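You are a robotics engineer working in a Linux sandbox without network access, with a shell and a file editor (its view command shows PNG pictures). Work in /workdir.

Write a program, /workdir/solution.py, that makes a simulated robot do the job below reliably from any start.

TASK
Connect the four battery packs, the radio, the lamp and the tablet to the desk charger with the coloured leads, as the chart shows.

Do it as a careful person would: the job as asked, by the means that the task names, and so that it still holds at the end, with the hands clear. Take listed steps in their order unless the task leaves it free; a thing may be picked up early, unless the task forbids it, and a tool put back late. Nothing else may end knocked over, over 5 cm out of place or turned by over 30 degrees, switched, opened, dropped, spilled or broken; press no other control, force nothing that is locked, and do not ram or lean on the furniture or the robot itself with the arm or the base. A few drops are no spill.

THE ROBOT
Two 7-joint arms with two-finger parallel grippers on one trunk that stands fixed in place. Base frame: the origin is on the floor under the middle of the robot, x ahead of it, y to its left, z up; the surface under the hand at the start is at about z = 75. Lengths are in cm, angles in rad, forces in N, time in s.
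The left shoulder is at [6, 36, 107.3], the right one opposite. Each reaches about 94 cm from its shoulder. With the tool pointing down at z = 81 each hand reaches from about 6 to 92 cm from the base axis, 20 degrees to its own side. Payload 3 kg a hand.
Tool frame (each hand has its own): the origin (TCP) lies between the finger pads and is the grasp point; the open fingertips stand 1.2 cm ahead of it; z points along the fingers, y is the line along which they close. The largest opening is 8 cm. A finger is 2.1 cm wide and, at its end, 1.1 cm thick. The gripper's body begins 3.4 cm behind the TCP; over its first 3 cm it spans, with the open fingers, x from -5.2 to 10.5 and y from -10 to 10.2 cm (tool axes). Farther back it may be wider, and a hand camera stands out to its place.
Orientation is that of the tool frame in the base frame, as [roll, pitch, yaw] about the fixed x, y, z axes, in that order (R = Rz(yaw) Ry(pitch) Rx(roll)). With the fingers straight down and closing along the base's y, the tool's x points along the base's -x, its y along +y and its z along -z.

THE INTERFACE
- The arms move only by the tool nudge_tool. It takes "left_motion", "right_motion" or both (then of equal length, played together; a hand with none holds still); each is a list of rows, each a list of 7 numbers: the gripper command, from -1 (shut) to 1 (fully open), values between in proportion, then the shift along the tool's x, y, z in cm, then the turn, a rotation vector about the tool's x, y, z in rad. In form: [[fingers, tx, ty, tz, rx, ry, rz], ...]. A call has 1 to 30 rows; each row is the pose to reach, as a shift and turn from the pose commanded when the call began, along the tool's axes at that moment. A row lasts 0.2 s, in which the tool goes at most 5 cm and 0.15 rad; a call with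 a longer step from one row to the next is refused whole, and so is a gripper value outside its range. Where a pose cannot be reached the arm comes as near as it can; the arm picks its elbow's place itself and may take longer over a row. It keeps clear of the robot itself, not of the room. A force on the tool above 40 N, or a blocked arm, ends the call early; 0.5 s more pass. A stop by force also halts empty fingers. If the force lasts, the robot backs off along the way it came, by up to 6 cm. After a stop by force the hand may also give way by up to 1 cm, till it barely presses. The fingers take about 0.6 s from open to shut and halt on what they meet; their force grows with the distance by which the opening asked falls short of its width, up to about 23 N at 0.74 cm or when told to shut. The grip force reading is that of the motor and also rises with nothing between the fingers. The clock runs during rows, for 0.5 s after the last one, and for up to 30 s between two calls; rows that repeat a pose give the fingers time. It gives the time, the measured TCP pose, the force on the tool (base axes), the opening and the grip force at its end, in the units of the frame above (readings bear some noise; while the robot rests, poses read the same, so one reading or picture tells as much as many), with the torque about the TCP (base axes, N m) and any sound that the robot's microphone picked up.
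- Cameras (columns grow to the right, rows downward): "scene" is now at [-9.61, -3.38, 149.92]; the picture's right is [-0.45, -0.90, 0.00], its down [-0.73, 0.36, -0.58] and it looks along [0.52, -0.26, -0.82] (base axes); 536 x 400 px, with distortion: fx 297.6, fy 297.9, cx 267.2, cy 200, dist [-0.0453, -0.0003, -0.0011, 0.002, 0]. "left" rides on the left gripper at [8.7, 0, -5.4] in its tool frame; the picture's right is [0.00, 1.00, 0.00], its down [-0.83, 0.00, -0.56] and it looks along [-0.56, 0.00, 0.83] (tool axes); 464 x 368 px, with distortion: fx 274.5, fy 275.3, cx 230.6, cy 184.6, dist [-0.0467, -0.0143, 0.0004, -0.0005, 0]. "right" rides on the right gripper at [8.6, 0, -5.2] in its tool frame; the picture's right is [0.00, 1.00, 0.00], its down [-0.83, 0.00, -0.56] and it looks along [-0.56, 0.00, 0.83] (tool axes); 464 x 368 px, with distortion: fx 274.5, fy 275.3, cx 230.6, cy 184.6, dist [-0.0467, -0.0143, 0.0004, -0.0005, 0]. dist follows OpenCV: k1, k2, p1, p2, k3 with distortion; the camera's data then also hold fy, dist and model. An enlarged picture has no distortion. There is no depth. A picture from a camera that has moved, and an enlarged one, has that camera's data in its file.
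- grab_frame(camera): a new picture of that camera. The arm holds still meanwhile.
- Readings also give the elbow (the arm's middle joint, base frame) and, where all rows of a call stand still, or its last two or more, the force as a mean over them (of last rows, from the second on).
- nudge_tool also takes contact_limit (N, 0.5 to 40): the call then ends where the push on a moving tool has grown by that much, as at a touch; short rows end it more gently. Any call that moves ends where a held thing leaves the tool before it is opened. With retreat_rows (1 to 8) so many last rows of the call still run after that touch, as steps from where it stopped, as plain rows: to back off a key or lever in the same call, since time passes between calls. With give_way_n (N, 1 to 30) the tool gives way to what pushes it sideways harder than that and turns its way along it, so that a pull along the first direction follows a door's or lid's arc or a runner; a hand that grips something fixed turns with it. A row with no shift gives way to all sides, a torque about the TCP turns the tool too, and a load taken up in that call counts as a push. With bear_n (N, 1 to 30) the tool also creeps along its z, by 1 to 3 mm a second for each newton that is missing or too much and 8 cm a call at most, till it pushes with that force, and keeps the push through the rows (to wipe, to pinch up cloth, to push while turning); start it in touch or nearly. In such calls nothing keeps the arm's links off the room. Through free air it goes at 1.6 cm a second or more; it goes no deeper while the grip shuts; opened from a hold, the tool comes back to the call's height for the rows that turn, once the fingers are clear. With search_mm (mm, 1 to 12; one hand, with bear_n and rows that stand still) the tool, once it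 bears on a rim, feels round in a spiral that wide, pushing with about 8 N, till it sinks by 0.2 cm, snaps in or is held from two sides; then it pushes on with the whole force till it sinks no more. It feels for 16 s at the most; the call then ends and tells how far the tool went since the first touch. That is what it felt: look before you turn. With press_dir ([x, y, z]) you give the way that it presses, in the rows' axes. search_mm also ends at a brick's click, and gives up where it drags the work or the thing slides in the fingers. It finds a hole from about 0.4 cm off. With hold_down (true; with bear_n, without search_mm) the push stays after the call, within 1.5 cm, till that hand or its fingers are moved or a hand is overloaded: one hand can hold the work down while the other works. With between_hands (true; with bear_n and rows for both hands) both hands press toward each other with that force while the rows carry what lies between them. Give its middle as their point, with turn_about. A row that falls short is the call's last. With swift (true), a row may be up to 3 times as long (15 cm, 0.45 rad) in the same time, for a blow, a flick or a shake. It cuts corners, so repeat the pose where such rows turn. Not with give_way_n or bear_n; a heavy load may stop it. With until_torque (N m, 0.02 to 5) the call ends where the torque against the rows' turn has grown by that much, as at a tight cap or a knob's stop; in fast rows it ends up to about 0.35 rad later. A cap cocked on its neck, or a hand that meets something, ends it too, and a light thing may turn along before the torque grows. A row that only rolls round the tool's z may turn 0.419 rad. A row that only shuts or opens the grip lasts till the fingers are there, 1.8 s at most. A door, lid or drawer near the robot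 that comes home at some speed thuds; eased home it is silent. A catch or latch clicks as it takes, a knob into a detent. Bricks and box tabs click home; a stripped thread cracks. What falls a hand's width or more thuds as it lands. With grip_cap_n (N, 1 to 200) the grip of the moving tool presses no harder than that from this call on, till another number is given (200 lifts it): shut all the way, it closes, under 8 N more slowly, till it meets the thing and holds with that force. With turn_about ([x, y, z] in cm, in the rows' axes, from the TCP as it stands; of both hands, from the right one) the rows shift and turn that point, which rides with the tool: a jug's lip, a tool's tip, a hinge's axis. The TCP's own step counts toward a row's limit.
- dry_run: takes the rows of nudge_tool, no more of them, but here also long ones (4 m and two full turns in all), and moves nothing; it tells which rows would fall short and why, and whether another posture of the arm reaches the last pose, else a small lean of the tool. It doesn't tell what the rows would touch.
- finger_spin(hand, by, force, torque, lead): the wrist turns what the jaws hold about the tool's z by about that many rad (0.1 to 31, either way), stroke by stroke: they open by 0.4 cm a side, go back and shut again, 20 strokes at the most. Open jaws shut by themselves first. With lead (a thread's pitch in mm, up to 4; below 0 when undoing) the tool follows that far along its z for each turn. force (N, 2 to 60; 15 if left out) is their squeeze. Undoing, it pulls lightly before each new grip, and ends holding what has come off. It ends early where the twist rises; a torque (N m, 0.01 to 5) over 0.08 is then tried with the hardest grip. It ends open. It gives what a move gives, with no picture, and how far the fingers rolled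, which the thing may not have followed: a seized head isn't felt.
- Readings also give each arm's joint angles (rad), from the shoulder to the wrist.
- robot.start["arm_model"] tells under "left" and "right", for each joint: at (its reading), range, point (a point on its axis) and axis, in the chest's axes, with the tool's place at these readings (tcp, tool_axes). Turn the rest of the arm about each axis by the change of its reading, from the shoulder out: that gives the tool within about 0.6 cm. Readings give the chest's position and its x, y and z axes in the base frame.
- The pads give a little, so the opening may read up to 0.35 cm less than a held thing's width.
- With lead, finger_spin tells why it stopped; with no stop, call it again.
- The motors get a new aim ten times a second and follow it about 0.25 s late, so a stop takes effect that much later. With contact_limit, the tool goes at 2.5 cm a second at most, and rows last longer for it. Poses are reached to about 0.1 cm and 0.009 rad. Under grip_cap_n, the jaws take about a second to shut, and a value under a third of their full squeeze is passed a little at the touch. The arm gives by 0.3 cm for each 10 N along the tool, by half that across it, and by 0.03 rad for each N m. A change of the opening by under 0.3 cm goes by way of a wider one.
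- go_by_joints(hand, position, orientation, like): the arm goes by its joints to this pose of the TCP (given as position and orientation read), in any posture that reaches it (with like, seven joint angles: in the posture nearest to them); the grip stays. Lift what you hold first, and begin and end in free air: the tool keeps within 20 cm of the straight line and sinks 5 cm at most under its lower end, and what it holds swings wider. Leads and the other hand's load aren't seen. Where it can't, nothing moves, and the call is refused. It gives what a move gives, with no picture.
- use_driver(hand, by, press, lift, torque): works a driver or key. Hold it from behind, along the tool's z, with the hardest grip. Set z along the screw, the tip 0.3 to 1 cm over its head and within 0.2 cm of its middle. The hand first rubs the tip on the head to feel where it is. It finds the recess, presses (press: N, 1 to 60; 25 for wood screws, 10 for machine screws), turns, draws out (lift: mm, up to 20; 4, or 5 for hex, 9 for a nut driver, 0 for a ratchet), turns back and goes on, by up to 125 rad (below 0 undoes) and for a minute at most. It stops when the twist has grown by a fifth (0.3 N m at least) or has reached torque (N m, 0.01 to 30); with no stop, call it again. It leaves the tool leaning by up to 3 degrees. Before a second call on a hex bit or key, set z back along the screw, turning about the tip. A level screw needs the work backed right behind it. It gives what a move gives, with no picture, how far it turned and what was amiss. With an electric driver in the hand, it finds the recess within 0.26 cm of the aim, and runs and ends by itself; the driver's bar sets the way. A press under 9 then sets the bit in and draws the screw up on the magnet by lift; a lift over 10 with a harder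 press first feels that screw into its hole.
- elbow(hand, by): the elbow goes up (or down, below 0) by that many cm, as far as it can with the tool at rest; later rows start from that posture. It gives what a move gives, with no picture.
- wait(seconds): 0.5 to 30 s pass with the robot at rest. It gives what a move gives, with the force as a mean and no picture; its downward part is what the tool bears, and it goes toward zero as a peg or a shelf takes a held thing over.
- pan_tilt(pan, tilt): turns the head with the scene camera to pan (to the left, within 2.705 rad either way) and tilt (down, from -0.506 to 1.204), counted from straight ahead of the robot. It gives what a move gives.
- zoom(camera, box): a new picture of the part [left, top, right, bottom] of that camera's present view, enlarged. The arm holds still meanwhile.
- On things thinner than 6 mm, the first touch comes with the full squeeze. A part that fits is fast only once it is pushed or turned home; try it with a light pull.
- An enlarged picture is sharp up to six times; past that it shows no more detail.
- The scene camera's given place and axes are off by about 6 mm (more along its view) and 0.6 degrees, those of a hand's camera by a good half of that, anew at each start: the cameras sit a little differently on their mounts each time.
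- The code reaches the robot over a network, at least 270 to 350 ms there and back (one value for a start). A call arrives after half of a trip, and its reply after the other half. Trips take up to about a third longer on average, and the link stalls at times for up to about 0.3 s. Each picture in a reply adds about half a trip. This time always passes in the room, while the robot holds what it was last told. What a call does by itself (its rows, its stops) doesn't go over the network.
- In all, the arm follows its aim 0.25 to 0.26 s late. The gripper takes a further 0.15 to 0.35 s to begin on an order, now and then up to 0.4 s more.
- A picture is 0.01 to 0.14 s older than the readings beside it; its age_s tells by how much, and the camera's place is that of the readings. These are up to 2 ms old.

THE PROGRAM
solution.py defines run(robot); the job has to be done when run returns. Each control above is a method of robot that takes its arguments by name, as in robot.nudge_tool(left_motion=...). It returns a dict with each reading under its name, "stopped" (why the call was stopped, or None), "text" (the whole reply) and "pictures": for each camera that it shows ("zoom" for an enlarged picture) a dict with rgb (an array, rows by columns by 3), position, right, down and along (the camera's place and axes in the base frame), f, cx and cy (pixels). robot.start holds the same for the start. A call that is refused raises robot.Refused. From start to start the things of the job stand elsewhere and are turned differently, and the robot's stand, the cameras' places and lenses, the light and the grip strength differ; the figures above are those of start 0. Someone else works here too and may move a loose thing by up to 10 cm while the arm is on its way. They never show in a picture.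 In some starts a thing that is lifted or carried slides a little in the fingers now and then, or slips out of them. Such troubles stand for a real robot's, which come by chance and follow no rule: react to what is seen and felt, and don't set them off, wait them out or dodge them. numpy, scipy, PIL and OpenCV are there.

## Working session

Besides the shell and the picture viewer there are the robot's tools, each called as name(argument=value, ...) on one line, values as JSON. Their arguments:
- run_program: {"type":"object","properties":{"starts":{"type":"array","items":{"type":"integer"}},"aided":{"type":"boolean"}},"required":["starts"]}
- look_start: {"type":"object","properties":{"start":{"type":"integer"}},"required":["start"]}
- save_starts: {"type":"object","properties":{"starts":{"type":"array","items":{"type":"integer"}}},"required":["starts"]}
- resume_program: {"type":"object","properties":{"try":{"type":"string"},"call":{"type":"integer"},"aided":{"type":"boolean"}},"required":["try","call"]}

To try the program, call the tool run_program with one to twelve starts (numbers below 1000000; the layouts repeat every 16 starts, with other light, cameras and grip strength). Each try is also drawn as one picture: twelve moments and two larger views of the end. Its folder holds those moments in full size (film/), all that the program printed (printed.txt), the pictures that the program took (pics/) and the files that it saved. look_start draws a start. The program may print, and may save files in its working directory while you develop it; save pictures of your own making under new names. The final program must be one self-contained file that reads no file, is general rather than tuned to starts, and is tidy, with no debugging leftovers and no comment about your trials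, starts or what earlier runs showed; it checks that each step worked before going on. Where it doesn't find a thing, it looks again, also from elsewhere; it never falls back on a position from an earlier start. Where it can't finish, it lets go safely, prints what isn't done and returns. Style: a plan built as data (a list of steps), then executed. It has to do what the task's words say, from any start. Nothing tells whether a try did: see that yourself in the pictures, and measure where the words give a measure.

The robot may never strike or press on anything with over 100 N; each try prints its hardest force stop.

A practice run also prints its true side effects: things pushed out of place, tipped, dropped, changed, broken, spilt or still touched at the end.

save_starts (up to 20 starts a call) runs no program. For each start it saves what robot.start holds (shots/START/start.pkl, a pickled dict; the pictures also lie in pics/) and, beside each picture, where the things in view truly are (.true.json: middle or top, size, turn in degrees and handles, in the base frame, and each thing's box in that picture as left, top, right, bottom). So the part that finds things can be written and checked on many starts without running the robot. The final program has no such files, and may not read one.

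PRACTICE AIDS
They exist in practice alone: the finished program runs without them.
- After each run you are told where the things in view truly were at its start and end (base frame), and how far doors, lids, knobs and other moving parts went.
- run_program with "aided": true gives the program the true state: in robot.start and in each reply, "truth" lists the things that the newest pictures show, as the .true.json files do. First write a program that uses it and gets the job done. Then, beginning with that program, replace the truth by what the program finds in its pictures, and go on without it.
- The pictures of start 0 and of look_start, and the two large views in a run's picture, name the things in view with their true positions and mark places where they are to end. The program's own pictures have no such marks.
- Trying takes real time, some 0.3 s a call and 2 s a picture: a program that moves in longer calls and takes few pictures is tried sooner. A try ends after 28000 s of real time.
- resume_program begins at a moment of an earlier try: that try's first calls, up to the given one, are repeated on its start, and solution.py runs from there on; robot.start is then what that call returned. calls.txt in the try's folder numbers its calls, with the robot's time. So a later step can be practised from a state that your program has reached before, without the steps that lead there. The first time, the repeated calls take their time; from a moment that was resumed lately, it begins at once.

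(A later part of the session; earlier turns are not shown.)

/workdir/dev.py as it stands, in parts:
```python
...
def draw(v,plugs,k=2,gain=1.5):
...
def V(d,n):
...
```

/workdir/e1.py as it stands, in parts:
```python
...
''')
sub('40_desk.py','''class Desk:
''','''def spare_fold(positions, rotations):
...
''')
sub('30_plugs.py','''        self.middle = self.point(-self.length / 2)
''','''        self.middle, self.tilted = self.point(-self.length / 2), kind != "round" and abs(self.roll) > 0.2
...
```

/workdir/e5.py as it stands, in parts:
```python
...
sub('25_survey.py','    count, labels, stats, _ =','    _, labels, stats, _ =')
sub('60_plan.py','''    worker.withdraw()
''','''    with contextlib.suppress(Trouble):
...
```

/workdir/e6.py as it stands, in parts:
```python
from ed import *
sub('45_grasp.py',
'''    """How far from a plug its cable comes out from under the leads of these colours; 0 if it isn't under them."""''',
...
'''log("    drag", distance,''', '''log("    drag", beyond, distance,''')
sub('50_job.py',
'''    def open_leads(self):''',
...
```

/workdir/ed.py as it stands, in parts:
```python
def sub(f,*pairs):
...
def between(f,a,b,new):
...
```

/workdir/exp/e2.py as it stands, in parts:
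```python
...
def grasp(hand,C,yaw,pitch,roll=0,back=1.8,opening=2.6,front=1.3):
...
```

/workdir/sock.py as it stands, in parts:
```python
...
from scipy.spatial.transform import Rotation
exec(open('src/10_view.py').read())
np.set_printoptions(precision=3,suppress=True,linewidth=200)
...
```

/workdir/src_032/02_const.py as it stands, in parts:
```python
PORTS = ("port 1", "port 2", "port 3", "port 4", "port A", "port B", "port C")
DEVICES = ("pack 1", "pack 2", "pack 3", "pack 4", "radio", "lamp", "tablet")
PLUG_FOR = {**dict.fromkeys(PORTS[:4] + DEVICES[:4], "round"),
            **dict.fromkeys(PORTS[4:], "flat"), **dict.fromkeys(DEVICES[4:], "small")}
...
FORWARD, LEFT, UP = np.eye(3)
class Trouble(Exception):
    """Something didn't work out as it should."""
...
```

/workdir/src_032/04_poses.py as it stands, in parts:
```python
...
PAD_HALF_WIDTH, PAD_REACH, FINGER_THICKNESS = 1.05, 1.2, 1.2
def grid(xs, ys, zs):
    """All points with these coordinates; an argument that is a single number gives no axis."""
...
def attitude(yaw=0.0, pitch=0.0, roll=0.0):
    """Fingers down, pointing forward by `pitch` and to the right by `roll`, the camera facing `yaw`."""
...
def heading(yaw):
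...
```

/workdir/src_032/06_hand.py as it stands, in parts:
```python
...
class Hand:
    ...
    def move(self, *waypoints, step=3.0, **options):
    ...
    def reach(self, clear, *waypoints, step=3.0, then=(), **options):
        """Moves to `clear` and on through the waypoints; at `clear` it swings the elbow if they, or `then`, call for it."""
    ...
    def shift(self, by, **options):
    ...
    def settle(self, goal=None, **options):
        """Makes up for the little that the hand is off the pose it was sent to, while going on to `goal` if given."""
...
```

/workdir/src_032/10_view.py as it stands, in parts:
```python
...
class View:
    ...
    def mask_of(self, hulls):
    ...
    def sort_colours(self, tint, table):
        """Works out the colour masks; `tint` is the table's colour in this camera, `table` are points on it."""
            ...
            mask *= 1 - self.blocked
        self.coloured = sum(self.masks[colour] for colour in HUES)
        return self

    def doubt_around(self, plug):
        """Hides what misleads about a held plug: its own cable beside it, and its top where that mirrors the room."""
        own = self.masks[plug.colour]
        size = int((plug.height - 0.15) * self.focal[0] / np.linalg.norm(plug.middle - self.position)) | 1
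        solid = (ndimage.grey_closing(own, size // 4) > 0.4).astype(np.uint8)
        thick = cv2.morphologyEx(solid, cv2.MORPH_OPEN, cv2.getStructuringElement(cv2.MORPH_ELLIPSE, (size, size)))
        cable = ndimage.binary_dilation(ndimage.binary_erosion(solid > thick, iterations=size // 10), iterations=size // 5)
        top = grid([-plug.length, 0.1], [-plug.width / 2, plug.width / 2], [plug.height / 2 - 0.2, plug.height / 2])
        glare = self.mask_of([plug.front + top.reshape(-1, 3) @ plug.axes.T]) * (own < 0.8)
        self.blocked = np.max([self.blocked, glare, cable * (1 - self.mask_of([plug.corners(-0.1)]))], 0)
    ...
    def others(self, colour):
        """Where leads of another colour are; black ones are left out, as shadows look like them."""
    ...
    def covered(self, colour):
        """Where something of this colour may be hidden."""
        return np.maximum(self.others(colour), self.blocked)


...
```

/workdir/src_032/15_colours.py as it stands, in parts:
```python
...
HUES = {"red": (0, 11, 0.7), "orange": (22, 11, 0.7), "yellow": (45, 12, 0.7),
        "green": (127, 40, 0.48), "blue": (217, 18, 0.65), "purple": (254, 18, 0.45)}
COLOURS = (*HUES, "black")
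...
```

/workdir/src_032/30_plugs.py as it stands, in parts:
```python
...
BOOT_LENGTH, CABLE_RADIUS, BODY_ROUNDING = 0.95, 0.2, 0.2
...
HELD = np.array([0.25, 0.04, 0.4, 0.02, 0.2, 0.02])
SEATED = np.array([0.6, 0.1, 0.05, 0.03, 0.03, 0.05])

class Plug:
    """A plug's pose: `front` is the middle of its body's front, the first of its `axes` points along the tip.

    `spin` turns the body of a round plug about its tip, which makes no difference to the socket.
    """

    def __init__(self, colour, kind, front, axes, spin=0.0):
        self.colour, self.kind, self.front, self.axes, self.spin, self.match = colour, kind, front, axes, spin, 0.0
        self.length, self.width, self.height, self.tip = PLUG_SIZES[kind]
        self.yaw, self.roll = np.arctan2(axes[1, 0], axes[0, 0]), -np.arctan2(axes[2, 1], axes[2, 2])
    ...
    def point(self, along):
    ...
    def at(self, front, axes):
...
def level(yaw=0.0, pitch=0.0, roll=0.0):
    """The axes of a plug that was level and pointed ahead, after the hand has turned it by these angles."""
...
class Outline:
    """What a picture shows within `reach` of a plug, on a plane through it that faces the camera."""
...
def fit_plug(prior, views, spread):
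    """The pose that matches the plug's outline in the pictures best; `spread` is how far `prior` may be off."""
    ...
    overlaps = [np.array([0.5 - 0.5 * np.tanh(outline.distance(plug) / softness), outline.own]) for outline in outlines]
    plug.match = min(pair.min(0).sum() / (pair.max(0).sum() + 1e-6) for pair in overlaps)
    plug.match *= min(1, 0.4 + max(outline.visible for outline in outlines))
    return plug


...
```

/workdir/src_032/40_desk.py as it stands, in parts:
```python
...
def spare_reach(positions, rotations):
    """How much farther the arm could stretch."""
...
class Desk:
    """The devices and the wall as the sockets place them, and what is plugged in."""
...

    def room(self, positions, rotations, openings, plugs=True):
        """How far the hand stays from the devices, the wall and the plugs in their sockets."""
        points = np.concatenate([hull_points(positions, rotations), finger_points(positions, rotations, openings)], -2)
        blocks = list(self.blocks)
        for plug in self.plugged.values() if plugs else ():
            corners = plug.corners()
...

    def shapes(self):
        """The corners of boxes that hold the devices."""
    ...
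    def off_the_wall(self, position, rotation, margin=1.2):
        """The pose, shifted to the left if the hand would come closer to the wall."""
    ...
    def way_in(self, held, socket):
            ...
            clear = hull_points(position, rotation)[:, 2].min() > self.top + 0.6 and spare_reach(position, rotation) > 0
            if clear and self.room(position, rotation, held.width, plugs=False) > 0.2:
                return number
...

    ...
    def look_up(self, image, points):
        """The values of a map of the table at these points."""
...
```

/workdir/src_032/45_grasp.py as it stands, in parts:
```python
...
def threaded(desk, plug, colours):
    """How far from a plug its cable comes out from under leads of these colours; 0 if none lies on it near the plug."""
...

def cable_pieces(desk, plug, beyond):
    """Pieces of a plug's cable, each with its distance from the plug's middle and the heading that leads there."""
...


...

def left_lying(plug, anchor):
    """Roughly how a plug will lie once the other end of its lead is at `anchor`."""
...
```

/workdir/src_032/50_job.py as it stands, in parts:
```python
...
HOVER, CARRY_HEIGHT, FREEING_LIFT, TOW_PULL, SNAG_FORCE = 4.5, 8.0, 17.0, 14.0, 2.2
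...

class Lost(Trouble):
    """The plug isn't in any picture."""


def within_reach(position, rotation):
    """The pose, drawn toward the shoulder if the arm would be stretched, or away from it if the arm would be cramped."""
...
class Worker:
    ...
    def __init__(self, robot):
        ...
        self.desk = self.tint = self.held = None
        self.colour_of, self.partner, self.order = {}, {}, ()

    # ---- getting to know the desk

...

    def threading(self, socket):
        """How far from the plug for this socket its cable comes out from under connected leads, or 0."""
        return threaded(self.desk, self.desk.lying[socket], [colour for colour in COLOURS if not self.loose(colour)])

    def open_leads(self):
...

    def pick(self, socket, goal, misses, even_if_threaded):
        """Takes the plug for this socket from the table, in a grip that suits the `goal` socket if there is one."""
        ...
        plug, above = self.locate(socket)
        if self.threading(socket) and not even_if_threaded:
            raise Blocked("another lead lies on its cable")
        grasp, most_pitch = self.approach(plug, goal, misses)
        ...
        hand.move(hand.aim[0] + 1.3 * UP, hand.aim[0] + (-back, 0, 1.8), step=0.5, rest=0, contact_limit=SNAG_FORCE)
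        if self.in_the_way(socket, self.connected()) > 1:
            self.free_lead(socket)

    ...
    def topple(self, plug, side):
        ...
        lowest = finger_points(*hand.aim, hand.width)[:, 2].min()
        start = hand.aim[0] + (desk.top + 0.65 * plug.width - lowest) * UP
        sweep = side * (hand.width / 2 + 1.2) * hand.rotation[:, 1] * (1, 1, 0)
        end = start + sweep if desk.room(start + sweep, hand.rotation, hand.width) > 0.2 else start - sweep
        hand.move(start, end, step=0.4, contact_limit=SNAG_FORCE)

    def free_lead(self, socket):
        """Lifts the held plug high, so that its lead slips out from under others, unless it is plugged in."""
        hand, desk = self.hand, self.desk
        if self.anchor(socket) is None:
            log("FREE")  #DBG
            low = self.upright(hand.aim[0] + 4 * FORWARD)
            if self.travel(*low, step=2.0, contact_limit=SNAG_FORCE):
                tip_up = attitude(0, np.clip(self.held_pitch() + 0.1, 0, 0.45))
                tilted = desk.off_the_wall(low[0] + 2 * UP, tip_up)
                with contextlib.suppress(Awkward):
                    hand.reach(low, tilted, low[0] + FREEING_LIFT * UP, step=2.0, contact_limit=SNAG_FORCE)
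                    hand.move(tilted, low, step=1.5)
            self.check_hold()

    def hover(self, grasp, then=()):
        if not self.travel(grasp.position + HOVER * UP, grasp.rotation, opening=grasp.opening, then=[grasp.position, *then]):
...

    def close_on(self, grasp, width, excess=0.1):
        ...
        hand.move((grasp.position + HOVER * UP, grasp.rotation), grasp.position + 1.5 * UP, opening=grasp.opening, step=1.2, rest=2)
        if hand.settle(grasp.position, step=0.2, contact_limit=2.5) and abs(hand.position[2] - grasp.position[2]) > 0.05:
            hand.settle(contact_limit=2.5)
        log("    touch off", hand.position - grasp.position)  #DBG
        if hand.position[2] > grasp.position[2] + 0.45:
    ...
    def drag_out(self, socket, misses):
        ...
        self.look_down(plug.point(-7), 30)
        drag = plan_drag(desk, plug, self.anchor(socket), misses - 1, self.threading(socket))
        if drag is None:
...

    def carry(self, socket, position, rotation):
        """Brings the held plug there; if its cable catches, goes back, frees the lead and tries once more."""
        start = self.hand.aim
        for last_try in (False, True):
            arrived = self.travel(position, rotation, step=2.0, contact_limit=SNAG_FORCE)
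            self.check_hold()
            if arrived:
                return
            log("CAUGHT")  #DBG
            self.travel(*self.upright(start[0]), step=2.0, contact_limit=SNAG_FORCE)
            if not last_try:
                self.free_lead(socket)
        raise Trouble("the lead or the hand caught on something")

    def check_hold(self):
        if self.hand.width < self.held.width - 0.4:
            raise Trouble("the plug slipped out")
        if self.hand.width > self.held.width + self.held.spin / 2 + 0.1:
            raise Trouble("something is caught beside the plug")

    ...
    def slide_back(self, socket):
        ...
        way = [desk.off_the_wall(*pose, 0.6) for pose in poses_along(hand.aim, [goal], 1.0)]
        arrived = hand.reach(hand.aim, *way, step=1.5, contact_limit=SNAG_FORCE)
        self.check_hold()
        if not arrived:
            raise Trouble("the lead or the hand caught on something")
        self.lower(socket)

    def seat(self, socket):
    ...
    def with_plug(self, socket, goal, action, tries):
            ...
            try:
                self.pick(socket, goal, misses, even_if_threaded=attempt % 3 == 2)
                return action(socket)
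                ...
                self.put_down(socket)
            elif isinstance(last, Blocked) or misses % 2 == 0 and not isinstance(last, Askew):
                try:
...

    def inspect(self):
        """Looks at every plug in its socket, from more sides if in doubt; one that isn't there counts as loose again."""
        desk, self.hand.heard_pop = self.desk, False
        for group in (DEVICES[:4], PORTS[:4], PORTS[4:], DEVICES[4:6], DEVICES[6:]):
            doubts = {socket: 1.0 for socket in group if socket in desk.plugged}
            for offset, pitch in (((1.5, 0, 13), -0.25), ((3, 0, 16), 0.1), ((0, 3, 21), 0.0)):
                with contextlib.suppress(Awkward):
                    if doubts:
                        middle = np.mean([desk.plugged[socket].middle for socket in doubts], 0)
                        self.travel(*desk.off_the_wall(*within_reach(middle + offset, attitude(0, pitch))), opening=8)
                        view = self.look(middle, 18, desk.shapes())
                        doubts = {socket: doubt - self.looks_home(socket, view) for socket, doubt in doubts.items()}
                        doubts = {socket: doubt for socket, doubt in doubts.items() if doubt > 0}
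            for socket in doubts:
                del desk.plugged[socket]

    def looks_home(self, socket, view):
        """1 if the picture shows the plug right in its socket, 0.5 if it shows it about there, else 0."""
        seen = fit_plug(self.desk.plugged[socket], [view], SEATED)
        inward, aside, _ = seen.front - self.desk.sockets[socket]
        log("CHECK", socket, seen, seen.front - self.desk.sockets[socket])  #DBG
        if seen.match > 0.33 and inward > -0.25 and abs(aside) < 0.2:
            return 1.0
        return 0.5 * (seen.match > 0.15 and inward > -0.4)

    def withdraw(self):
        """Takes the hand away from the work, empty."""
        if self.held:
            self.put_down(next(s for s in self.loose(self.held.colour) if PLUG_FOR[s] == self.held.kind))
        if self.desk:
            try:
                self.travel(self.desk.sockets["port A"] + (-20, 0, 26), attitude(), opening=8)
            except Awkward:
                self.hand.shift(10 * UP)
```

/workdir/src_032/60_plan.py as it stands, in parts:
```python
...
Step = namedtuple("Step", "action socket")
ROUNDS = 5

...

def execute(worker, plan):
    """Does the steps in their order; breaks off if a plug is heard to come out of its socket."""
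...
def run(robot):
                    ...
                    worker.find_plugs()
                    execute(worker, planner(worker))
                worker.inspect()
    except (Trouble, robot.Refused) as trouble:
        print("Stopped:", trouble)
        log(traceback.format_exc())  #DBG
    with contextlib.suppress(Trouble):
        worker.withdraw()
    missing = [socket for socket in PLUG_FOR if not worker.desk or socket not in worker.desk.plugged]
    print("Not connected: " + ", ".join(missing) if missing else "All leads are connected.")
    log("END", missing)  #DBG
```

```bash
cd /workdir && cat > e7.py <<'EOF'
from ed import *
sub('30_plugs.py',
'SEATED = np.array([0.6, 0.1, 0.05, 0.03, 0.03, 0.05])','SEATED = np.array([0.6, 0.3, 0.05, 0.03, 0.03, 0.3])',
'''    `spin` turns the body of a round plug about its tip, which makes no difference to the socket.
''','''    `spin` turns the body of a round plug about its tip, which makes no difference to the socket. Of a fitted
    plug, `overlap` tells how well it agrees with what the pictures show; `match` also counts how much they show.
''',
'''        self.colour, self.kind, self.front, self.axes, self.spin, self.match = colour, kind, front, axes, spin, 0.0
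''','''        self.colour, self.kind, self.front, self.axes, self.spin = colour, kind, front, axes, spin
        self.overlap = self.match = 0.0
''',
'''    plug.match = min(pair.min(0).sum() / (pair.max(0).sum() + 1e-6) for pair in overlaps)
    plug.match *= min(1, 0.4 + max(outline.visible for outline in outlines))
    return plug
''','''    plug.overlap = min(pair.min(0).sum() / (pair.max(0).sum() + 1e-6) for pair in overlaps)
    plug.match = plug.overlap * min(1, 0.4 + max(outline.visible for outline in outlines))
    return plug


def fit_seated(home, views):
    """The plug that belongs at `home` as the pictures show it, straight or askew; None if it isn't in its socket."""
    views = [view for view in views if Outline(view, home, 0.7).visible > 0.05]
    guesses = [home.at(home.front - abs(yaw) * heading(yaw), level(yaw)) for yaw in (0.0, 0.35, -0.35) if views]
    seen = max((fit_plug(guess, views, SEATED) for guess in guesses), key=lambda plug: plug.overlap, default=home)
    log("CHECK", len(views), seen, f"iou {seen.overlap:.2f}", seen.front - home.front)  #DBG
    return seen if seen.overlap > 0.7 and np.linalg.norm(seen.point(0.4) - home.point(0.2)) < 0.55 else None


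def misfit(seen, home):
    """How far a plug is from sitting straight and fully in its socket; up to 1 is as good as can be seen."""
    return max(abs(seen.yaw) / 0.08, (home.middle[0] - seen.middle[0]) / 0.18)
''')
sub('45_grasp.py',
'''def cable_pieces(''','''def hemmed_in(desk, plug, colours):
    """Whether a lead of these colours lies so close beside a plug that the fingers would take it along."""
    zone = plug.front + grid(np.arange(-2.9, -0.8, 0.1), np.linspace(-1, 1, 25) * (plug.width / 2 + 0.6), 0) @ level(plug.yaw).T
    return any(np.mean(desk.look_up(desk.leads[colour], zone) > 0.6) > 0.1 for colour in colours)


def cable_pieces(''',
'''def left_lying(''','''def plan_press(desk, plug, socket):
    """For a plug askew in its socket: the hand's rotation, its opening and position astride the cable, and one in line."""
    mouth, boot = desk.sockets[socket], plug.point(-plug.length - BOOT_LENGTH)
    yaw, pitch, roll = grid((0, -0.06, -0.12), (0, 0.15, 0.3, 0.45, 0.55), (0, 0.12, 0.2, 0.28)).reshape(-1, 3).T
    rotations, aside = attitude(yaw, pitch, roll), (boot - mouth)[1]
    pressing = mouth - (plug.length, 0, 0.2) - rotations @ (-PAD_HALF_WIDTH, 0, PAD_REACH)
    in_line = pressing - FORWARD * (0.5 + max(0, mouth[0] - plug.front[0]))
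    astride, opening = in_line + aside / 2 * LEFT, abs(aside) + 1.2
    room = np.minimum(*(desk.room(at, rotations, np.full(len(at), opening), plugs=False) for at in (pressing, astride)))
    possible = (room > 0.25) & (spare_reach(pressing, rotations) > 0.5)
    if not possible.any():
        raise Trouble("its plug sits askew, out of the hand's reach")
    best = np.argmin(np.where(possible, 3 * np.abs(yaw) + pitch + roll - np.minimum(room, 0.6), np.inf))
    log("    press", plug, yaw[best], pitch[best], roll[best], round(float(room[best]), 2), round(float(opening), 2))  #DBG
    return rotations[best], opening, astride[best], in_line[best]


def left_lying(''')
between('50_job.py','    def inspect(self):','    def withdraw(self):','''    def inspect(self):
        """Looks at every plug in its socket, from more sides if in doubt; notes the askew ones and those that are out."""
        desk, self.askew, self.hand.heard_pop = self.desk, {}, False
        for group in (DEVICES[:4], PORTS[:4], PORTS[4:], DEVICES[4:6], DEVICES[6:]):
            views, doubtful = [], {socket: None for socket in group if socket in desk.plugged}
            for offset, pitch in (((1.5, 0, 13), -0.25), ((3, 0, 16), 0.1), ((0, 3, 21), 0.0)):
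                with contextlib.suppress(Awkward):
                    if doubtful:
                        middle = np.mean([desk.plugged[socket].middle for socket in doubtful], 0)
                        self.travel(*desk.off_the_wall(*within_reach(middle + offset, attitude(0, pitch))), opening=8)
                        views.append(self.look(middle, 18, desk.shapes()))
                        fits = {socket: fit_seated(desk.plugged[socket], views) for socket in doubtful}
                        doubtful = {socket: seen for socket, seen in fits.items()
                                    if not seen or misfit(seen, desk.plugged[socket]) > 1}
            for socket, seen in doubtful.items():
                log("ASKEW" if seen else "OUT", socket, seen)  #DBG
                if seen:
                    self.askew[socket] = seen
                else:
                    del desk.plugged[socket]

    def press_home(self, socket):
        """Straightens a plug that sits askew and pushes it home, with the fingers astride its cable."""
        hand = self.hand
        self.pressed.append(socket)
        rotation, opening, astride, in_line = plan_press(self.desk, self.askew[socket], socket)
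        if not self.travel(astride + 3.5 * UP, rotation, opening=opening, then=[astride, in_line + 2 * FORWARD]):
            raise Trouble("the hand didn't get over the plug")
        hand.move(astride + 1.5 * UP, step=1.0, rest=2)
        hand.settle(astride, step=0.2, contact_limit=3)
        if hand.position[2] < astride[2] + 0.4:
            hand.move(np.r_[in_line[:2], hand.aim[0][2]], opening=0.7, step=0.15, rest=3, contact_limit=8)
            hand.move(np.r_[in_line[0] + 2, in_line[1], hand.aim[0][2]], step=0.15, contact_limit=14)
            hand.shift(-0.4 * FORWARD, opening=1.4, step=0.1)
        hand.shift(3.5 * UP, step=0.5, rest=0)

''')
sub('50_job.py',
'''class Lost(Trouble):''','''class Snagged(Trouble):
    """The lead or the hand caught on something."""


class Lost(Trouble):''',
'''        self.colour_of, self.partner, self.order = {}, {}, ()
''','''        self.colour_of, self.partner, self.order = {}, {}, ()
        self.askew, self.pressed = {}, []
''',
'''        """How far from the plug for this socket its cable comes out from under connected leads, or 0."""
        return threaded(self.desk, self.desk.lying[socket], [colour for colour in COLOURS if not self.loose(colour)])
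''','''        """How far back the plug for this socket has to be drawn to be clear of the connected leads, or 0."""
        plug, colours = self.desk.lying[socket], [colour for colour in COLOURS if not self.loose(colour)]
        return threaded(self.desk, plug, colours) or 1.5 * hemmed_in(self.desk, plug, colours)
''',
'def threading(','def entangled(',
'self.threading(socket) and not even_if_threaded','self.entangled(socket) and not even_if_entangled',
'"another lead lies on its cable"','"its plug is entangled with another lead"',
'misses, even_if_threaded):','misses, even_if_entangled):',
'even_if_threaded=attempt','even_if_entangled=attempt',
'misses - 1, self.threading(socket))','misses - 1, self.entangled(socket))',
'''        if hand.settle(grasp.position, step=0.2, contact_limit=2.5) and abs(hand.position[2] - grasp.position[2]) > 0.05:
            hand.settle(contact_limit=2.5)
''','''        if hand.settle(grasp.position + 0.25 * UP, step=0.2, contact_limit=2.5):
            hand.settle(grasp.position, step=0.07, contact_limit=2.5)
''',
'''        arrived = hand.reach(hand.aim, *way, step=1.5, contact_limit=SNAG_FORCE)
        self.check_hold()
        if not arrived:
            raise Trouble("the lead or the hand caught on something")
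        self.lower(socket)
''','''        start = hand.aim
        if not hand.reach(start, *way, step=1.5, contact_limit=SNAG_FORCE):
            self.give_back(socket, start)
        self.check_hold()
        self.lower(socket)
''',
'''            elif isinstance(last, Blocked) or''','''            elif isinstance(last, (Blocked, Snagged)) or''')
between('50_job.py','    def carry(self','    def check_hold(self):','''    def carry(self, socket, position, rotation):
        """Brings the held plug there."""
        start = self.hand.aim
        if not self.travel(position, rotation, step=2.0, contact_limit=SNAG_FORCE):
            self.give_back(socket, start)
        self.check_hold()

    def give_back(self, socket, start):
        """After a snag, takes the held plug back the way it came, and sets it down if it came from the table."""
        hand = self.hand
        log("CAUGHT")  #DBG
        above = np.r_[start[0][:2], max(start[0][2], hand.aim[0][2])], start[1]
        with contextlib.suppress(Awkward):
            hand.reach(hand.aim, above, start, step=1.5, contact_limit=2 * SNAG_FORCE)
        if start[0][2] < self.desk.top + CARRY_HEIGHT - 2:
            self.lower(socket)
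        raise Snagged("the lead or the hand caught on something")

''')
between('50_job.py','    def free_lead(self','    def hover(','''    def free_lead(self, socket):
        """Lifts the held plug high, so that its lead slips out from under others."""
        hand, desk = self.hand, self.desk
        log("FREE")  #DBG
        low = self.upright(hand.aim[0] + 4 * FORWARD)
        self.carry(socket, *low)
        tilted = desk.off_the_wall(low[0] + 2 * UP, attitude(0, np.clip(self.held_pitch() + 0.1, 0, 0.45)))
        with contextlib.suppress(Awkward):
            hand.reach(low, tilted, low[0] + FREEING_LIFT * UP, step=2.0, contact_limit=SNAG_FORCE)
            hand.move(tilted, low, step=1.5)
        self.check_hold()

''')
sub('50_job.py',
'''        if self.in_the_way(socket, self.connected()) > 1:
''','''        if self.anchor(socket) is None and (misses > 1 or self.in_the_way(socket, self.connected()) > 1):
''')
sub('60_plan.py',
'ROUNDS = 5','ROUNDS = 7',
'''def execute(''','''def plan_pressing(worker):
    """A step for each plug that sits askew in its socket, unless it was pressed twice already."""
    return [Step(Worker.press_home, socket) for socket in worker.askew if worker.pressed.count(socket) < 2]


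def execute(''',
'''                    execute(worker, planner(worker))
                worker.inspect()
''','''                    execute(worker, planner(worker))
            elif plan_pressing(worker):
                execute(worker, plan_pressing(worker))
            else:
                break
            worker.inspect()
''',
'''    missing = [socket for socket in PLUG_FOR if not worker.desk or socket not in worker.desk.plugged]
''','''    plugged = worker.desk.plugged if worker.desk else {}
    missing = [socket for socket in PLUG_FOR
               if socket not in plugged or misfit(worker.askew.get(socket, plugged[socket]), plugged[socket]) > 2]
''',
'"Not connected: "','"Not plugged in, or not fully: "')
EOF
python e7.py && python build.py && cat > t42.py <<'EOF'
exec(open('t40.py').read().split("WIDE=")[0])
def one(d):
    tint=pickle.load(open(f'runs/{d}/tint.pkl','rb')); desk=Desk(pickle.load(open(f'runs/{d}/desk.pkl','rb'))[1]); res=[]; views={}; per={}
    for pic,s,c,k in checks(d):
        if pic not in views:
            v=V(d,pic); v.hidden=v.hidden[:4]+desk.shapes(); views[pic]=v.sort_colours(tint,desk.table[::5,::5])
        L=per.setdefault((s,c,k),[])
        if L and L[-1][-1]==pic-1: L[-1].append(pic)
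        else: L.append([pic])
    for (s,c,k),L in per.items():
        home=Plug(c,k,desk.sockets[s],np.eye(3))
        for pics in L:
            out=[]
            for n in range(len(pics)):
                seen=fit_seated(home,[views[p] for p in pics[:n+1]]); out.append(seen and (round(seen.overlap,2),round(misfit(seen,home),1)))
                if seen and misfit(seen,home)<=1: break
            else:
                extra=''
                if seen:
                    try: r=plan_press(desk,seen,s); extra=f"{(Rotation.from_matrix(r[0]@np.diag([-1.,1,-1])).as_euler('ZXY')*[1,-1,-1]).round(2)} op {r[1]:.1f}"
                    except Trouble: extra='NO PRESS'
                res.append(f"{d[:3]}_{d[9:]} {pics} {s} {[o and tuple(map(float,o)) for o in out]} {extra}")
    return res
if __name__=='__main__':
    ds=[d[5:] for d in sorted(glob.glob('runs/028_start*')+glob.glob('runs/03[12]_start*')) if glob.glob(d+'/pics/*.png')]
    print('\n'.join(sum(Pool(2).map(one,ds),[])))
EOF
time python t42.py
```

```text
1958 lines
028_147 [99] tablet [(0.96, 1.5)] [-0.    0.28  0.3 ] op 1.7
028_148 [103] port B [(0.95, 2.2)] [-0.   -0.    0.15] op 1.8
028_148 [105] tablet [(0.95, 1.2)] [-0.    0.28  0.3 ] op 1.6
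028_149 [108] tablet [(0.94, 1.2)] [-0.    0.28  0.3 ] op 1.5
028_153 [102] tablet [(0.94, 1.2)] [-0.    0.28  0.3 ] op 1.5
028_154 [103] tablet [(0.95, 1.3)] [-0.    0.28  0.3 ] op 1.6
028_168 [49, 50, 51] pack 3 [None, None, None] 
028_168 [52, 53, 54] port 4 [None, None, None] 
028_168 [126] port C [(0.94, 1.3)] [-0.   -0.    0.15] op 1.6
028_168 [128] tablet [(0.94, 1.2)] [-0.    0.28  0.3 ] op 1.6
028_173 [100, 101, 102] pack 3 [None, None, None] 
028_173 [140] pack 4 [None] 
028_173 [179] pack 4 [None] 
028_173 [106] tablet [(0.94, 1.4)] [-0.    0.28  0.3 ] op 1.6
028_173 [145] tablet [(0.94, 1.3)] [-0.    0.28  0.3 ] op 1.6
028_173 [184] tablet [(0.94, 1.3)] [-0.    0.28  0.3 ] op 1.6
028_173 [223] tablet [(0.94, 1.3)] [-0.    0.28  0.3 ] op 1.6
028_173 [262] tablet [(0.94, 1.3)] [-0.    0.28  0.3 ] op 1.6
028_174 [111] port C [(0.94, 1.0)] [-0.   -0.    0.15] op 1.5
028_174 [113] tablet [(0.96, 1.6)] [-0.    0.28  0.3 ] op 1.7
028_176 [98] tablet [(0.95, 1.1)] [-0.    0.28  0.3 ] op 1.6
031_150 [90] tablet [(0.96, 1.7)] [-0.    0.28  0.3 ] op 1.6
031_151 [94] tablet [(0.95, 1.3)] [-0.    0.28  0.3 ] op 1.6
031_157 [103] tablet [(0.94, 1.4)] [-0.    0.28  0.3 ] op 1.6
031_172 [90] port A [(0.95, 3.0)] [-0. -0.  0.] op 2.1
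031_172 [91, 92] lamp [(0.96, 6.9), (0.9, 6.4)] [-0.   -0.    0.45] op 3.1
031_172 [93] tablet [(0.94, 1.2)] [-0.    0.28  0.3 ] op 1.6
031_175 [97, 98] lamp [(0.97, 2.4), (0.95, 2.2)] [-0.   -0.    0.45] op 1.8
031_175 [99] tablet [(0.96, 1.1)] [-0.    0.28  0.3 ] op 1.5
031_184 [107] port A [(0.94, 1.0)] [-0. -0.  0.] op 1.6
031_184 [107] port C [(0.94, 1.4)] [-0.   -0.    0.15] op 1.6
031_184 [109] tablet [(0.94, 1.2)] [-0.    0.28  0.3 ] op 1.5
031_188 [92] tablet [(0.94, 1.4)] [-0.    0.28  0.3 ] op 1.7
031_189 [106, 107, 108] port B [None, None, None] 
031_189 [109] radio [(0.93, 1.1)] [-0.  -0.   0.3] op 1.6
031_189 [110] tablet [(0.94, 1.4)] [-0.    0.28  0.3 ] op 1.6
031_189 [151] tablet [(0.94, 1.3)] [-0.    0.28  0.3 ] op 1.6
031_190 [101] tablet [(0.95, 1.5)] [-0.    0.28  0.3 ] op 1.6
031_191 [103] tablet [(0.96, 1.5)] [-0.    0.28  0.3 ] op 1.6
031_192 [92] port C [(0.95, 1.1)] [-0.   -0.    0.15] op 1.6
031_192 [94] tablet [(0.95, 1.2)] [-0.    0.28  0.3 ] op 1.5
031_193 [98] port B [(0.96, 2.4)] [-0.   -0.    0.15] op 1.9
031_193 [143, 144] port B [(0.96, 2.6), (0.95, 2.6)] [-0.   -0.    0.15] op 2.0
031_193 [99, 100, 101] radio [None, None, None] 
031_193 [146] tablet [(0.95, 1.2)] [-0.    0.28  0.3 ] op 1.5
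032_200 [97] tablet [(0.94, 1.2)] [-0.    0.28  0.3 ] op 1.6
032_204 [92, 93] port A [(0.96, 3.9), (0.95, 3.9)] [-0. -0.  0.] op 2.4
032_204 [94] lamp [(0.95, 1.5)] [-0.   -0.    0.45] op 1.6
032_204 [95] tablet [(0.95, 1.7)] [-0.    0.28  0.3 ] op 1.7
032_205 [106] tablet [(0.94, 1.2)] [-0.    0.28  0.3 ] op 1.5
032_206 [102] port C [(0.94, 1.2)] [-0.   -0.    0.15] op 1.5
032_206 [104] tablet [(0.95, 1.9)] [-0.    0.28  0.3 ] op 1.8
032_207 [100] tablet [(0.95, 1.4)] [-0.    0.28  0.3 ] op 1.6
032_208 [124, 125, 126] port 1 [None, None, None] 
032_208 [109] tablet [(0.95, 1.2)] [-0.    0.28  0.3 ] op 1.5
032_208 [129] tablet [(0.94, 1.3)] [-0.    0.28  0.3 ] op 1.5
032_208 [152] tablet [(0.95, 1.2)] [-0.    0.28  0.3 ] op 1.5
032_209 [97, 98] radio [(0.93, 3.0), (0.93, 3.1)] [-0.  -0.   0.3] op 2.1
032_209 [99] tablet [(0.94, 1.0)] [-0.    0.28  0.3 ] op 1.5
032_220 [90] port A [(0.96, 2.5)] [-0. -0.  0.] op 1.9
032_220 [91, 92] lamp [None, None] 
032_220 [93] tablet [(0.95, 1.3)] [-0.    0.28  0.3 ] op 1.6
032_221 [112] tablet [(0.93, 1.4)] [-0.    0.28  0.3 ] op 1.6
032_222 [112] tablet [(0.96, 1.8)] [-0.    0.28  0.3 ] op 1.8
032_223 [93] tablet [(0.95, 1.4)] [-0.    0.28  0.3 ] op 1.6
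032_225 [98] port A [(0.95, 2.9)] [-0. -0.  0.] op 2.1
032_225 [100] tablet [(0.94, 1.1)] [-0.    0.28  0.3 ] op 1.5
real	1m55.161s
user	3m21.313s
sys	0m1.877s
```

```bash
cd /workdir && cat > t43.py <<'EOF'
exec(open('t40.py').read().split("WIDE=")[0])
log=print
d='028_start173'
tint=pickle.load(open(f'runs/{d}/tint.pkl','rb')); desk=Desk(pickle.load(open(f'runs/{d}/desk.pkl','rb'))[1]); vs=[]
home=Plug('red','round',desk.sockets['pack 3'],np.eye(3)); ims=[]
for pic in (100,101,102):
    v=V(d,pic); v.hidden=v.hidden[:4]+desk.shapes(); vs.append(v.sort_colours(tint,desk.table[::5,::5]))
    print(Outline(v,home,0.7).visible, v.position-home.front); fit_seated(home,[v]); fit_seated(home,vs)
    ims.append(np.vstack([draw(v,[home],1),cv2.cvtColor((v.masks['red']*200+v.blocked*50).astype(np.uint8),cv2.COLOR_GRAY2BGR)]))
cv2.imwrite('m.png',np.hstack(ims))
EOF
python t43.py
```

```text
0.04888888888888889 [-18.373  -5.331  20.881]
0.09220636663007684 [-13.885  -2.1    21.054]
0.07941834451901567 [-17.239  -1.299  26.936]
```

View /workdir/m.png

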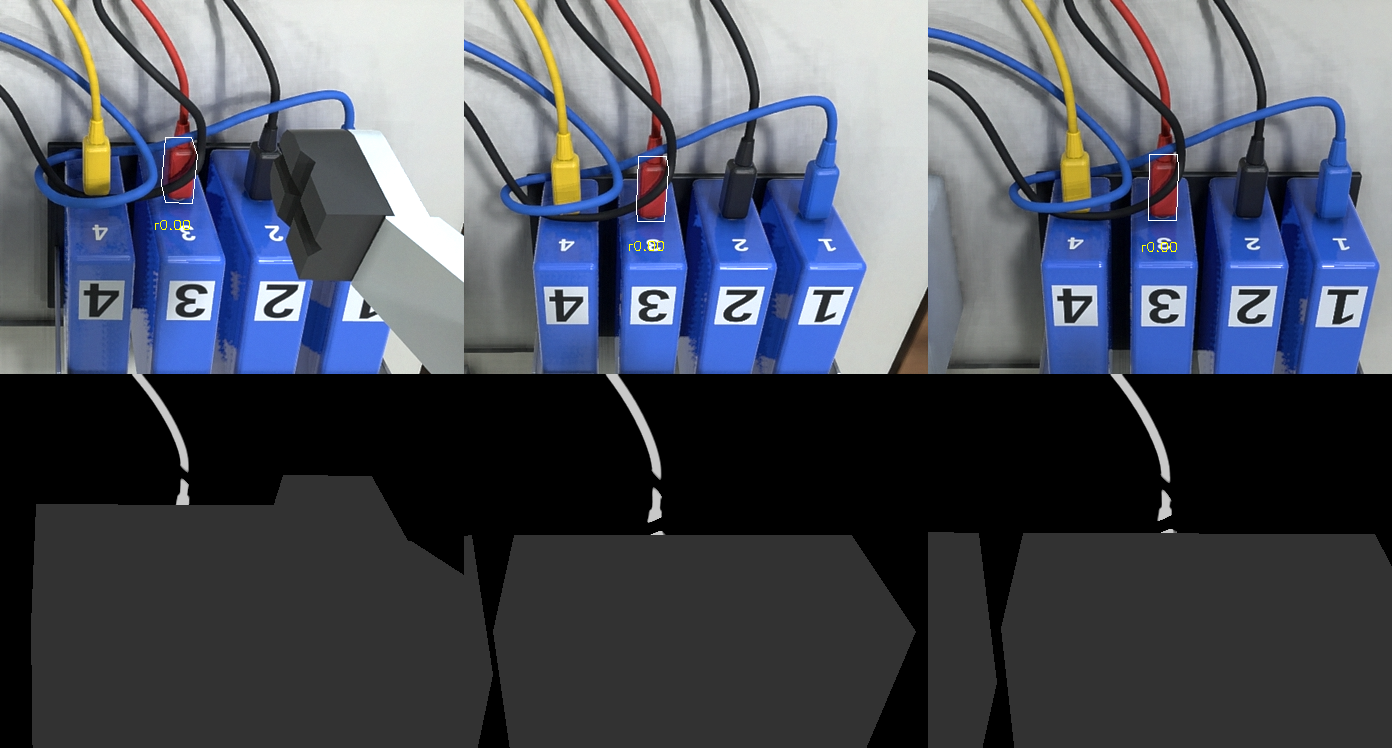

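```bash
cd /workdir && cat > e8.py <<'EOF'
from ed import *
sub('10_view.py',
'''        self.coloured = sum(self.masks[colour] for colour in HUES)
        return self
''','''        self.coloured = sum(self.masks[colour] for colour in HUES)
        self.lookalike = dict.fromkeys(self.masks, 0.0)
        return self

    def doubt_before(self, hulls):
        """Hides each of these things for the colours that it has itself, as plugs of those don't stand out from it."""
        for region in (self.mask_of([hull]) for hull in hulls):
            for colour, mask in self.masks.items():
                if np.sum(mask * region) > 0.07 * region.sum():
                    self.lookalike[colour] = np.maximum(self.lookalike[colour], region)
        return self
''',
'''        return np.maximum(self.others(colour), self.blocked)''','''        return np.maximum(np.maximum(self.others(colour), self.blocked), self.lookalike[colour])''')
sub('50_job.py','self.look(middle, 18, desk.shapes())','self.look(middle, 18, []).doubt_before(desk.shapes())')
sub('40_desk.py',
'''    def room(self, positions, rotations, openings, plugs=True):
        """How far the hand stays from the devices, the wall and the plugs in their sockets."""''',
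'''    def room(self, positions, rotations, openings, plugs=None):
        """How far the hand stays from the devices, the wall and these plugs, or else all that are in their sockets."""''',
'for plug in self.plugged.values() if plugs else ():','for plug in self.plugged.values() if plugs is None else plugs:',
'held.width, plugs=False)','held.width, plugs=())')
sub('45_grasp.py',
'''    room = np.minimum(*(desk.room(at, rotations, np.full(len(at), opening), plugs=False) for at in (pressing, astride)))
''','''    distant = [other for other in desk.plugged.values() if abs(other.front[1] - mouth[1]) > 5]
    room = np.minimum(*(desk.room(at, rotations, np.full(len(at), opening), distant) for at in (pressing, astride)))
''')
EOF
python e8.py && python build.py && cat > t44.py <<'EOF'
exec(open('t40.py').read().split("WIDE=")[0])
def one(d):
    tint=pickle.load(open(f'runs/{d}/tint.pkl','rb')); desk=Desk(pickle.load(open(f'runs/{d}/desk.pkl','rb'))[1]); res=[]; views={}; per={}
    desk.plugged={s:Plug('x',PLUG_FOR[s],p,np.eye(3)) for s,p in desk.sockets.items()}
    for pic,s,c,k in checks(d):
        if pic not in views:
            v=V(d,pic); v.hidden=v.hidden[:4]; views[pic]=v.sort_colours(tint,desk.table[::5,::5]).doubt_before(desk.shapes())
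        L=per.setdefault((s,c,k),[])
        if L and L[-1][-1]==pic-1: L[-1].append(pic)
        else: L.append([pic])
    for (s,c,k),L in per.items():
        home=Plug(c,k,desk.sockets[s],np.eye(3))
        for pics in L:
            for n in range(len(pics)):
                seen=fit_seated(home,[views[p] for p in pics[:n+1]])
                if seen and misfit(seen,home)<=1: break
            extra=''
            if seen and misfit(seen,home)>1:
                try: r=plan_press(desk,seen,s); extra=f"{(Rotation.from_matrix(r[0]@np.diag([-1.,1,-1])).as_euler('ZXY')*[1,-1,-1]).round(2)} op {r[1]:.1f}"
                except Trouble: extra='NO PRESS'
            res.append((d[:3]+'_'+d[9:],pics,s,seen and (seen.overlap,seen.match,*(seen.middle-home.middle)[:2],seen.yaw,misfit(seen,home)),extra))
    return res
if __name__=='__main__':
    ds=[d[5:] for d in sorted(glob.glob('runs/028_start*')+glob.glob('runs/03[12]_start*')) if glob.glob(d+'/pics/*.png')]
    r=sum(Pool(2).map(one,ds),[]); np.set_printoptions(precision=2)
    for s in sorted({x[2] for x in r}):
        a=np.array([x[3] for x in r if x[2]==s and x[3]])
        print(s,len(a),*[np.percentile(a[:,i],[0,10,50,100]) for i in (0,1,2,4)])
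    for x in r:
        if not x[3] or x[3][-1]>1 and x[2]!='tablet': print(*x[:3],x[3] and np.array(x[3]),x[4])
    import collections; print(collections.Counter(x[4][:20] for x in r if x[2]=='tablet'))
EOF
time python t44.py
```

```text
1968 lines
lamp 50 [0.92 0.93 0.94 0.95] [0.92 0.93 0.94 0.95] [-0.31 -0.03  0.04  0.09] [-0.53 -0.02 -0.01  0.03]
pack 1 50 [0.92 0.92 0.93 0.95] [0.44 0.48 0.79 0.84] [-0.    0.02  0.08  0.15] [-0.01  0.01  0.02  0.07]
pack 2 49 [0.87 0.9  0.91 0.93] [0.41 0.45 0.77 0.82] [-0.09  0.05  0.15  0.23] [-0.04 -0.02  0.01  0.08]
pack 3 45 [0.87 0.89 0.91 0.93] [0.87 0.89 0.91 0.93] [-0.14 -0.08  0.01  0.29] [-0.04 -0.04 -0.01  0.1 ]
pack 4 50 [0.9  0.91 0.92 0.94] [0.9  0.91 0.92 0.94] [-0.27 -0.21  0.01  0.13] [-0.03 -0.03 -0.02  0.03]
port 1 50 [0.87 0.88 0.89 0.91] [0.52 0.57 0.74 0.79] [0.04 0.09 0.15 0.24] [-0.02 -0.01  0.01  0.04]
port 2 51 [0.94 0.94 0.94 0.95] [0.94 0.94 0.94 0.95] [-0.06 -0.02  0.03  0.1 ] [-0.02 -0.02  0.    0.01]
port 3 50 [0.93 0.93 0.94 0.94] [0.93 0.93 0.94 0.94] [-0.09 -0.05 -0.    0.04] [-0.05 -0.01 -0.01  0.02]
port 4 50 [0.89 0.91 0.92 0.93] [0.89 0.91 0.92 0.93] [-0.14 -0.06 -0.01  0.04] [-0.06 -0.02 -0.01  0.01]
port A 50 [0.94 0.94 0.95 0.96] [0.94 0.94 0.95 0.96] [-0.27 -0.13 -0.04  0.03] [-0.1  -0.03  0.01  0.31]
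port B 50 [0.9  0.95 0.95 0.96] [0.9  0.95 0.95 0.96] [-0.23 -0.08 -0.02  0.04] [-0.05 -0.04  0.    0.21]
port C 45 [0.92 0.95 0.95 0.95] [0.92 0.95 0.95 0.95] [-0.14 -0.07 -0.03  0.03] [-0.02 -0.01  0.    0.12]
radio 50 [0.9  0.91 0.92 0.93] [0.9  0.91 0.92 0.93] [-0.33 -0.16 -0.06  0.01] [-0.26  0.    0.01  0.06]
tablet 41 [0.94 0.94 0.95 0.95] [0.94 0.94 0.95 0.95] [-0.18 -0.1  -0.06  0.01] [-0.15 -0.13 -0.11 -0.08]
028_148 [103] port B [ 0.95  0.95 -0.22 -0.24  0.17  2.14] [-0.   -0.    0.15] op 1.8
028_154 [99] pack 4 [ 0.93  0.93 -0.24 -0.02 -0.01  1.35] [-0.   -0.    0.15] op 1.2
028_168 [49, 50, 51] pack 3 None 
028_168 [124] pack 3 [ 0.89  0.89 -0.14  0.13  0.09  1.16] [-0.   -0.    0.15] op 1.3
028_168 [52, 53, 54] port 4 None 
028_168 [126] port C [ 0.94  0.94 -0.08 -0.16  0.11  1.35] [-0.   -0.    0.15] op 1.6
028_173 [100, 101, 102] pack 3 None 
028_173 [100, 101] pack 4 [ 0.9   0.9  -0.27 -0.02  0.03  1.49] [-0.   -0.    0.15] op 1.3
028_173 [140] pack 4 [ 0.94  0.94 -0.26 -0.03  0.03  1.47] [-0.   -0.    0.15] op 1.3
028_173 [179] pack 4 [ 0.94  0.94 -0.27 -0.02  0.03  1.5 ] [-0.   -0.    0.15] op 1.3
028_173 [218, 219] pack 4 [ 0.91  0.91 -0.2  -0.02  0.02  1.12] [-0.   -0.    0.15] op 1.3
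028_173 [257, 258] pack 4 [ 0.91  0.91 -0.25 -0.04  0.02  1.37] [-0.   -0.    0.15] op 1.3
028_174 [111] port C [ 0.95  0.95 -0.07 -0.14  0.08  1.06] [-0.   -0.    0.15] op 1.5
028_177 [112] radio [ 0.91  0.91 -0.19  0.02  0.06  1.03] [-0.  -0.   0.3] op 1.3
031_172 [90] port A [ 0.95  0.95 -0.17 -0.37  0.23  2.94] [-0. -0.  0.] op 2.1
031_172 [91, 92] lamp [ 0.92  0.92 -0.31  0.89 -0.53  6.61] [-0.   -0.    0.45] op 3.2
031_175 [97, 98] lamp [ 0.95  0.95 -0.29  0.27 -0.18  2.24] [-0.   -0.    0.45] op 1.8
031_184 [105] pack 3 [ 0.89  0.89 -0.08  0.12  0.1   1.21] [-0.   -0.    0.15] op 1.3
031_184 [107] port A [ 0.94  0.94 -0.14  0.19 -0.1   1.26] [-0. -0.  0.] op 1.6
031_184 [107] port C [ 0.94  0.94 -0.14 -0.18  0.12  1.5 ] [-0.   -0.    0.15] op 1.6
031_189 [106, 107, 108] port B None 
031_189 [109] radio [ 0.92  0.92 -0.08  0.21 -0.11  1.43] [-0.  -0.   0.3] op 1.7
031_189 [150] radio [ 0.92  0.92 -0.13  0.17 -0.09  1.18] [-0.  -0.   0.3] op 1.6
031_192 [92] port A [ 0.94  0.94 -0.11  0.18 -0.09  1.17] [-0. -0.  0.] op 1.6
031_192 [92] port C [ 0.95  0.95 -0.08 -0.16  0.09  1.16] [-0.   -0.    0.15] op 1.6
031_193 [98] port B [ 0.95  0.95 -0.11 -0.3   0.19  2.33] [-0.   -0.    0.15] op 1.9
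031_193 [143, 144] port B [ 0.94  0.94 -0.23 -0.34  0.21  2.59] [-0.   -0.    0.15] op 2.0
031_193 [99, 100, 101] radio None 
032_200 [93] pack 3 [0.88 0.88 0.08 0.12 0.09 1.08] [-0.   -0.    0.15] op 1.3
032_204 [92, 93] port A [ 0.95  0.95 -0.27 -0.52  0.31  3.89] [-0. -0.  0.] op 2.4
032_204 [94] lamp [ 0.95  0.95 -0.06  0.19 -0.12  1.52] [-0.   -0.    0.45] op 1.6
032_206 [102] port C [ 0.95  0.95 -0.04 -0.15  0.09  1.16] [-0.   -0.    0.15] op 1.5
032_208 [124, 125, 126] port 1 None 
032_209 [97, 98] radio [ 0.92  0.92 -0.33  0.42 -0.26  3.21] [-0.  -0.   0.3] op 2.2
032_220 [90] port A [ 0.96  0.96 -0.16 -0.29  0.2   2.51] [-0. -0.  0.] op 1.9
032_220 [91, 92] lamp None 
032_225 [98] port A [ 0.96  0.96 -0.21 -0.37  0.23  2.83] [-0. -0.  0.] op 2.0
032_225 [99] radio [ 0.93  0.93 -0.25  0.15 -0.08  1.37] [-0.  -0.   0.3] op 1.5
Counter({'[-0.    0.28  0.3 ] ': 41})
real	1m33.886s
user	3m2.495s
sys	0m1.292s
```

```bash
cd /workdir && cp src_032/10_view.py src/10_view.py && python - <<'EOF'
from ed import *
sub('50_job.py','self.look(middle, 18, []).doubt_before(desk.shapes())','self.look(middle, 18, desk.shapes())')
EOF
sed -i 's/^log=print/import builtins; log=lambda *a: builtins.print(*a)/' t43.py; cat >> t43.py <<'EOF'
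for d,s,c,pics in (('028_start173','pack 3','red',(100,101,102)),('028_start173','pack 3','red',(140,141)),('032_start220','lamp','orange',(91,92))):
    tint=pickle.load(open(f'runs/{d}/tint.pkl','rb')); desk=Desk(pickle.load(open(f'runs/{d}/desk.pkl','rb'))[1]); vs=[]
    home=Plug(c,PLUG_FOR[s],desk.sockets[s],np.eye(3))
    for pic in pics:
        v=V(d,pic); v.hidden=v.hidden[:4]+desk.shapes(); vs.append(v.sort_colours(tint,desk.table[::5,::5]))
        vv=[x for x in vs if Outline(x,home,0.7).visible>0.05]
        if vv:
            for y in (0,.35,-.35):
                f=fit_plug(home.at(home.front-abs(y)*heading(y),level(y)),vv,SEATED); print(d,pic,y,round(f.overlap,2),f.front-home.front,round(f.yaw,2),round(misfit(f,home),1))
EOF
python t43.py
```

```text
0.04888888888888889 [-18.373  -5.331  20.881]
0.09220636663007684 [-13.885  -2.1    21.054]
0.07941834451901567 [-17.239  -1.299  26.936]
028_start173 101 0 0.5 [0.346 0.037 0.001] 0.01 0.1
028_start173 101 0.35 0.0 [0.676 0.286 0.004] 0.4 5.0
028_start173 101 -0.35 0.0 [ 0.777 -0.203  0.003] -0.34 4.2
028_start173 102 0 0.5 [0.361 0.107 0.001] 0.02 0.3
028_start173 102 0.35 0.0 [0.749 0.281 0.003] 0.37 4.7
028_start173 102 -0.35 0.0 [ 0.714 -0.376  0.003] -0.4 5.0
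028_start173 141 0 0.0 [0.102 0.023 0.   ] -0.01 0.2
028_start173 141 0.35 0.0 [0.274 0.27  0.004] 0.41 5.2
028_start173 141 -0.35 0.0 [0.386 0.038 0.004] -0.26 3.3
032_start220 91 0 0.36 [ 0.003  1.45  -0.011] 0.64 8.0
032_start220 91 0.35 0.12 [ 0.44   0.939 -0.007] 0.57 7.1
032_start220 91 -0.35 0.81 [-0.775  0.189 -0.001] -0.61 7.6
032_start220 92 0 0.47 [-0.373  1.166 -0.033] 0.38 4.8
032_start220 92 0.35 0.15 [-0.06   1.522 -0.018] 0.96 12.0
032_start220 92 -0.35 0.58 [-0.481 -0.084 -0.089] -0.52 6.5
```

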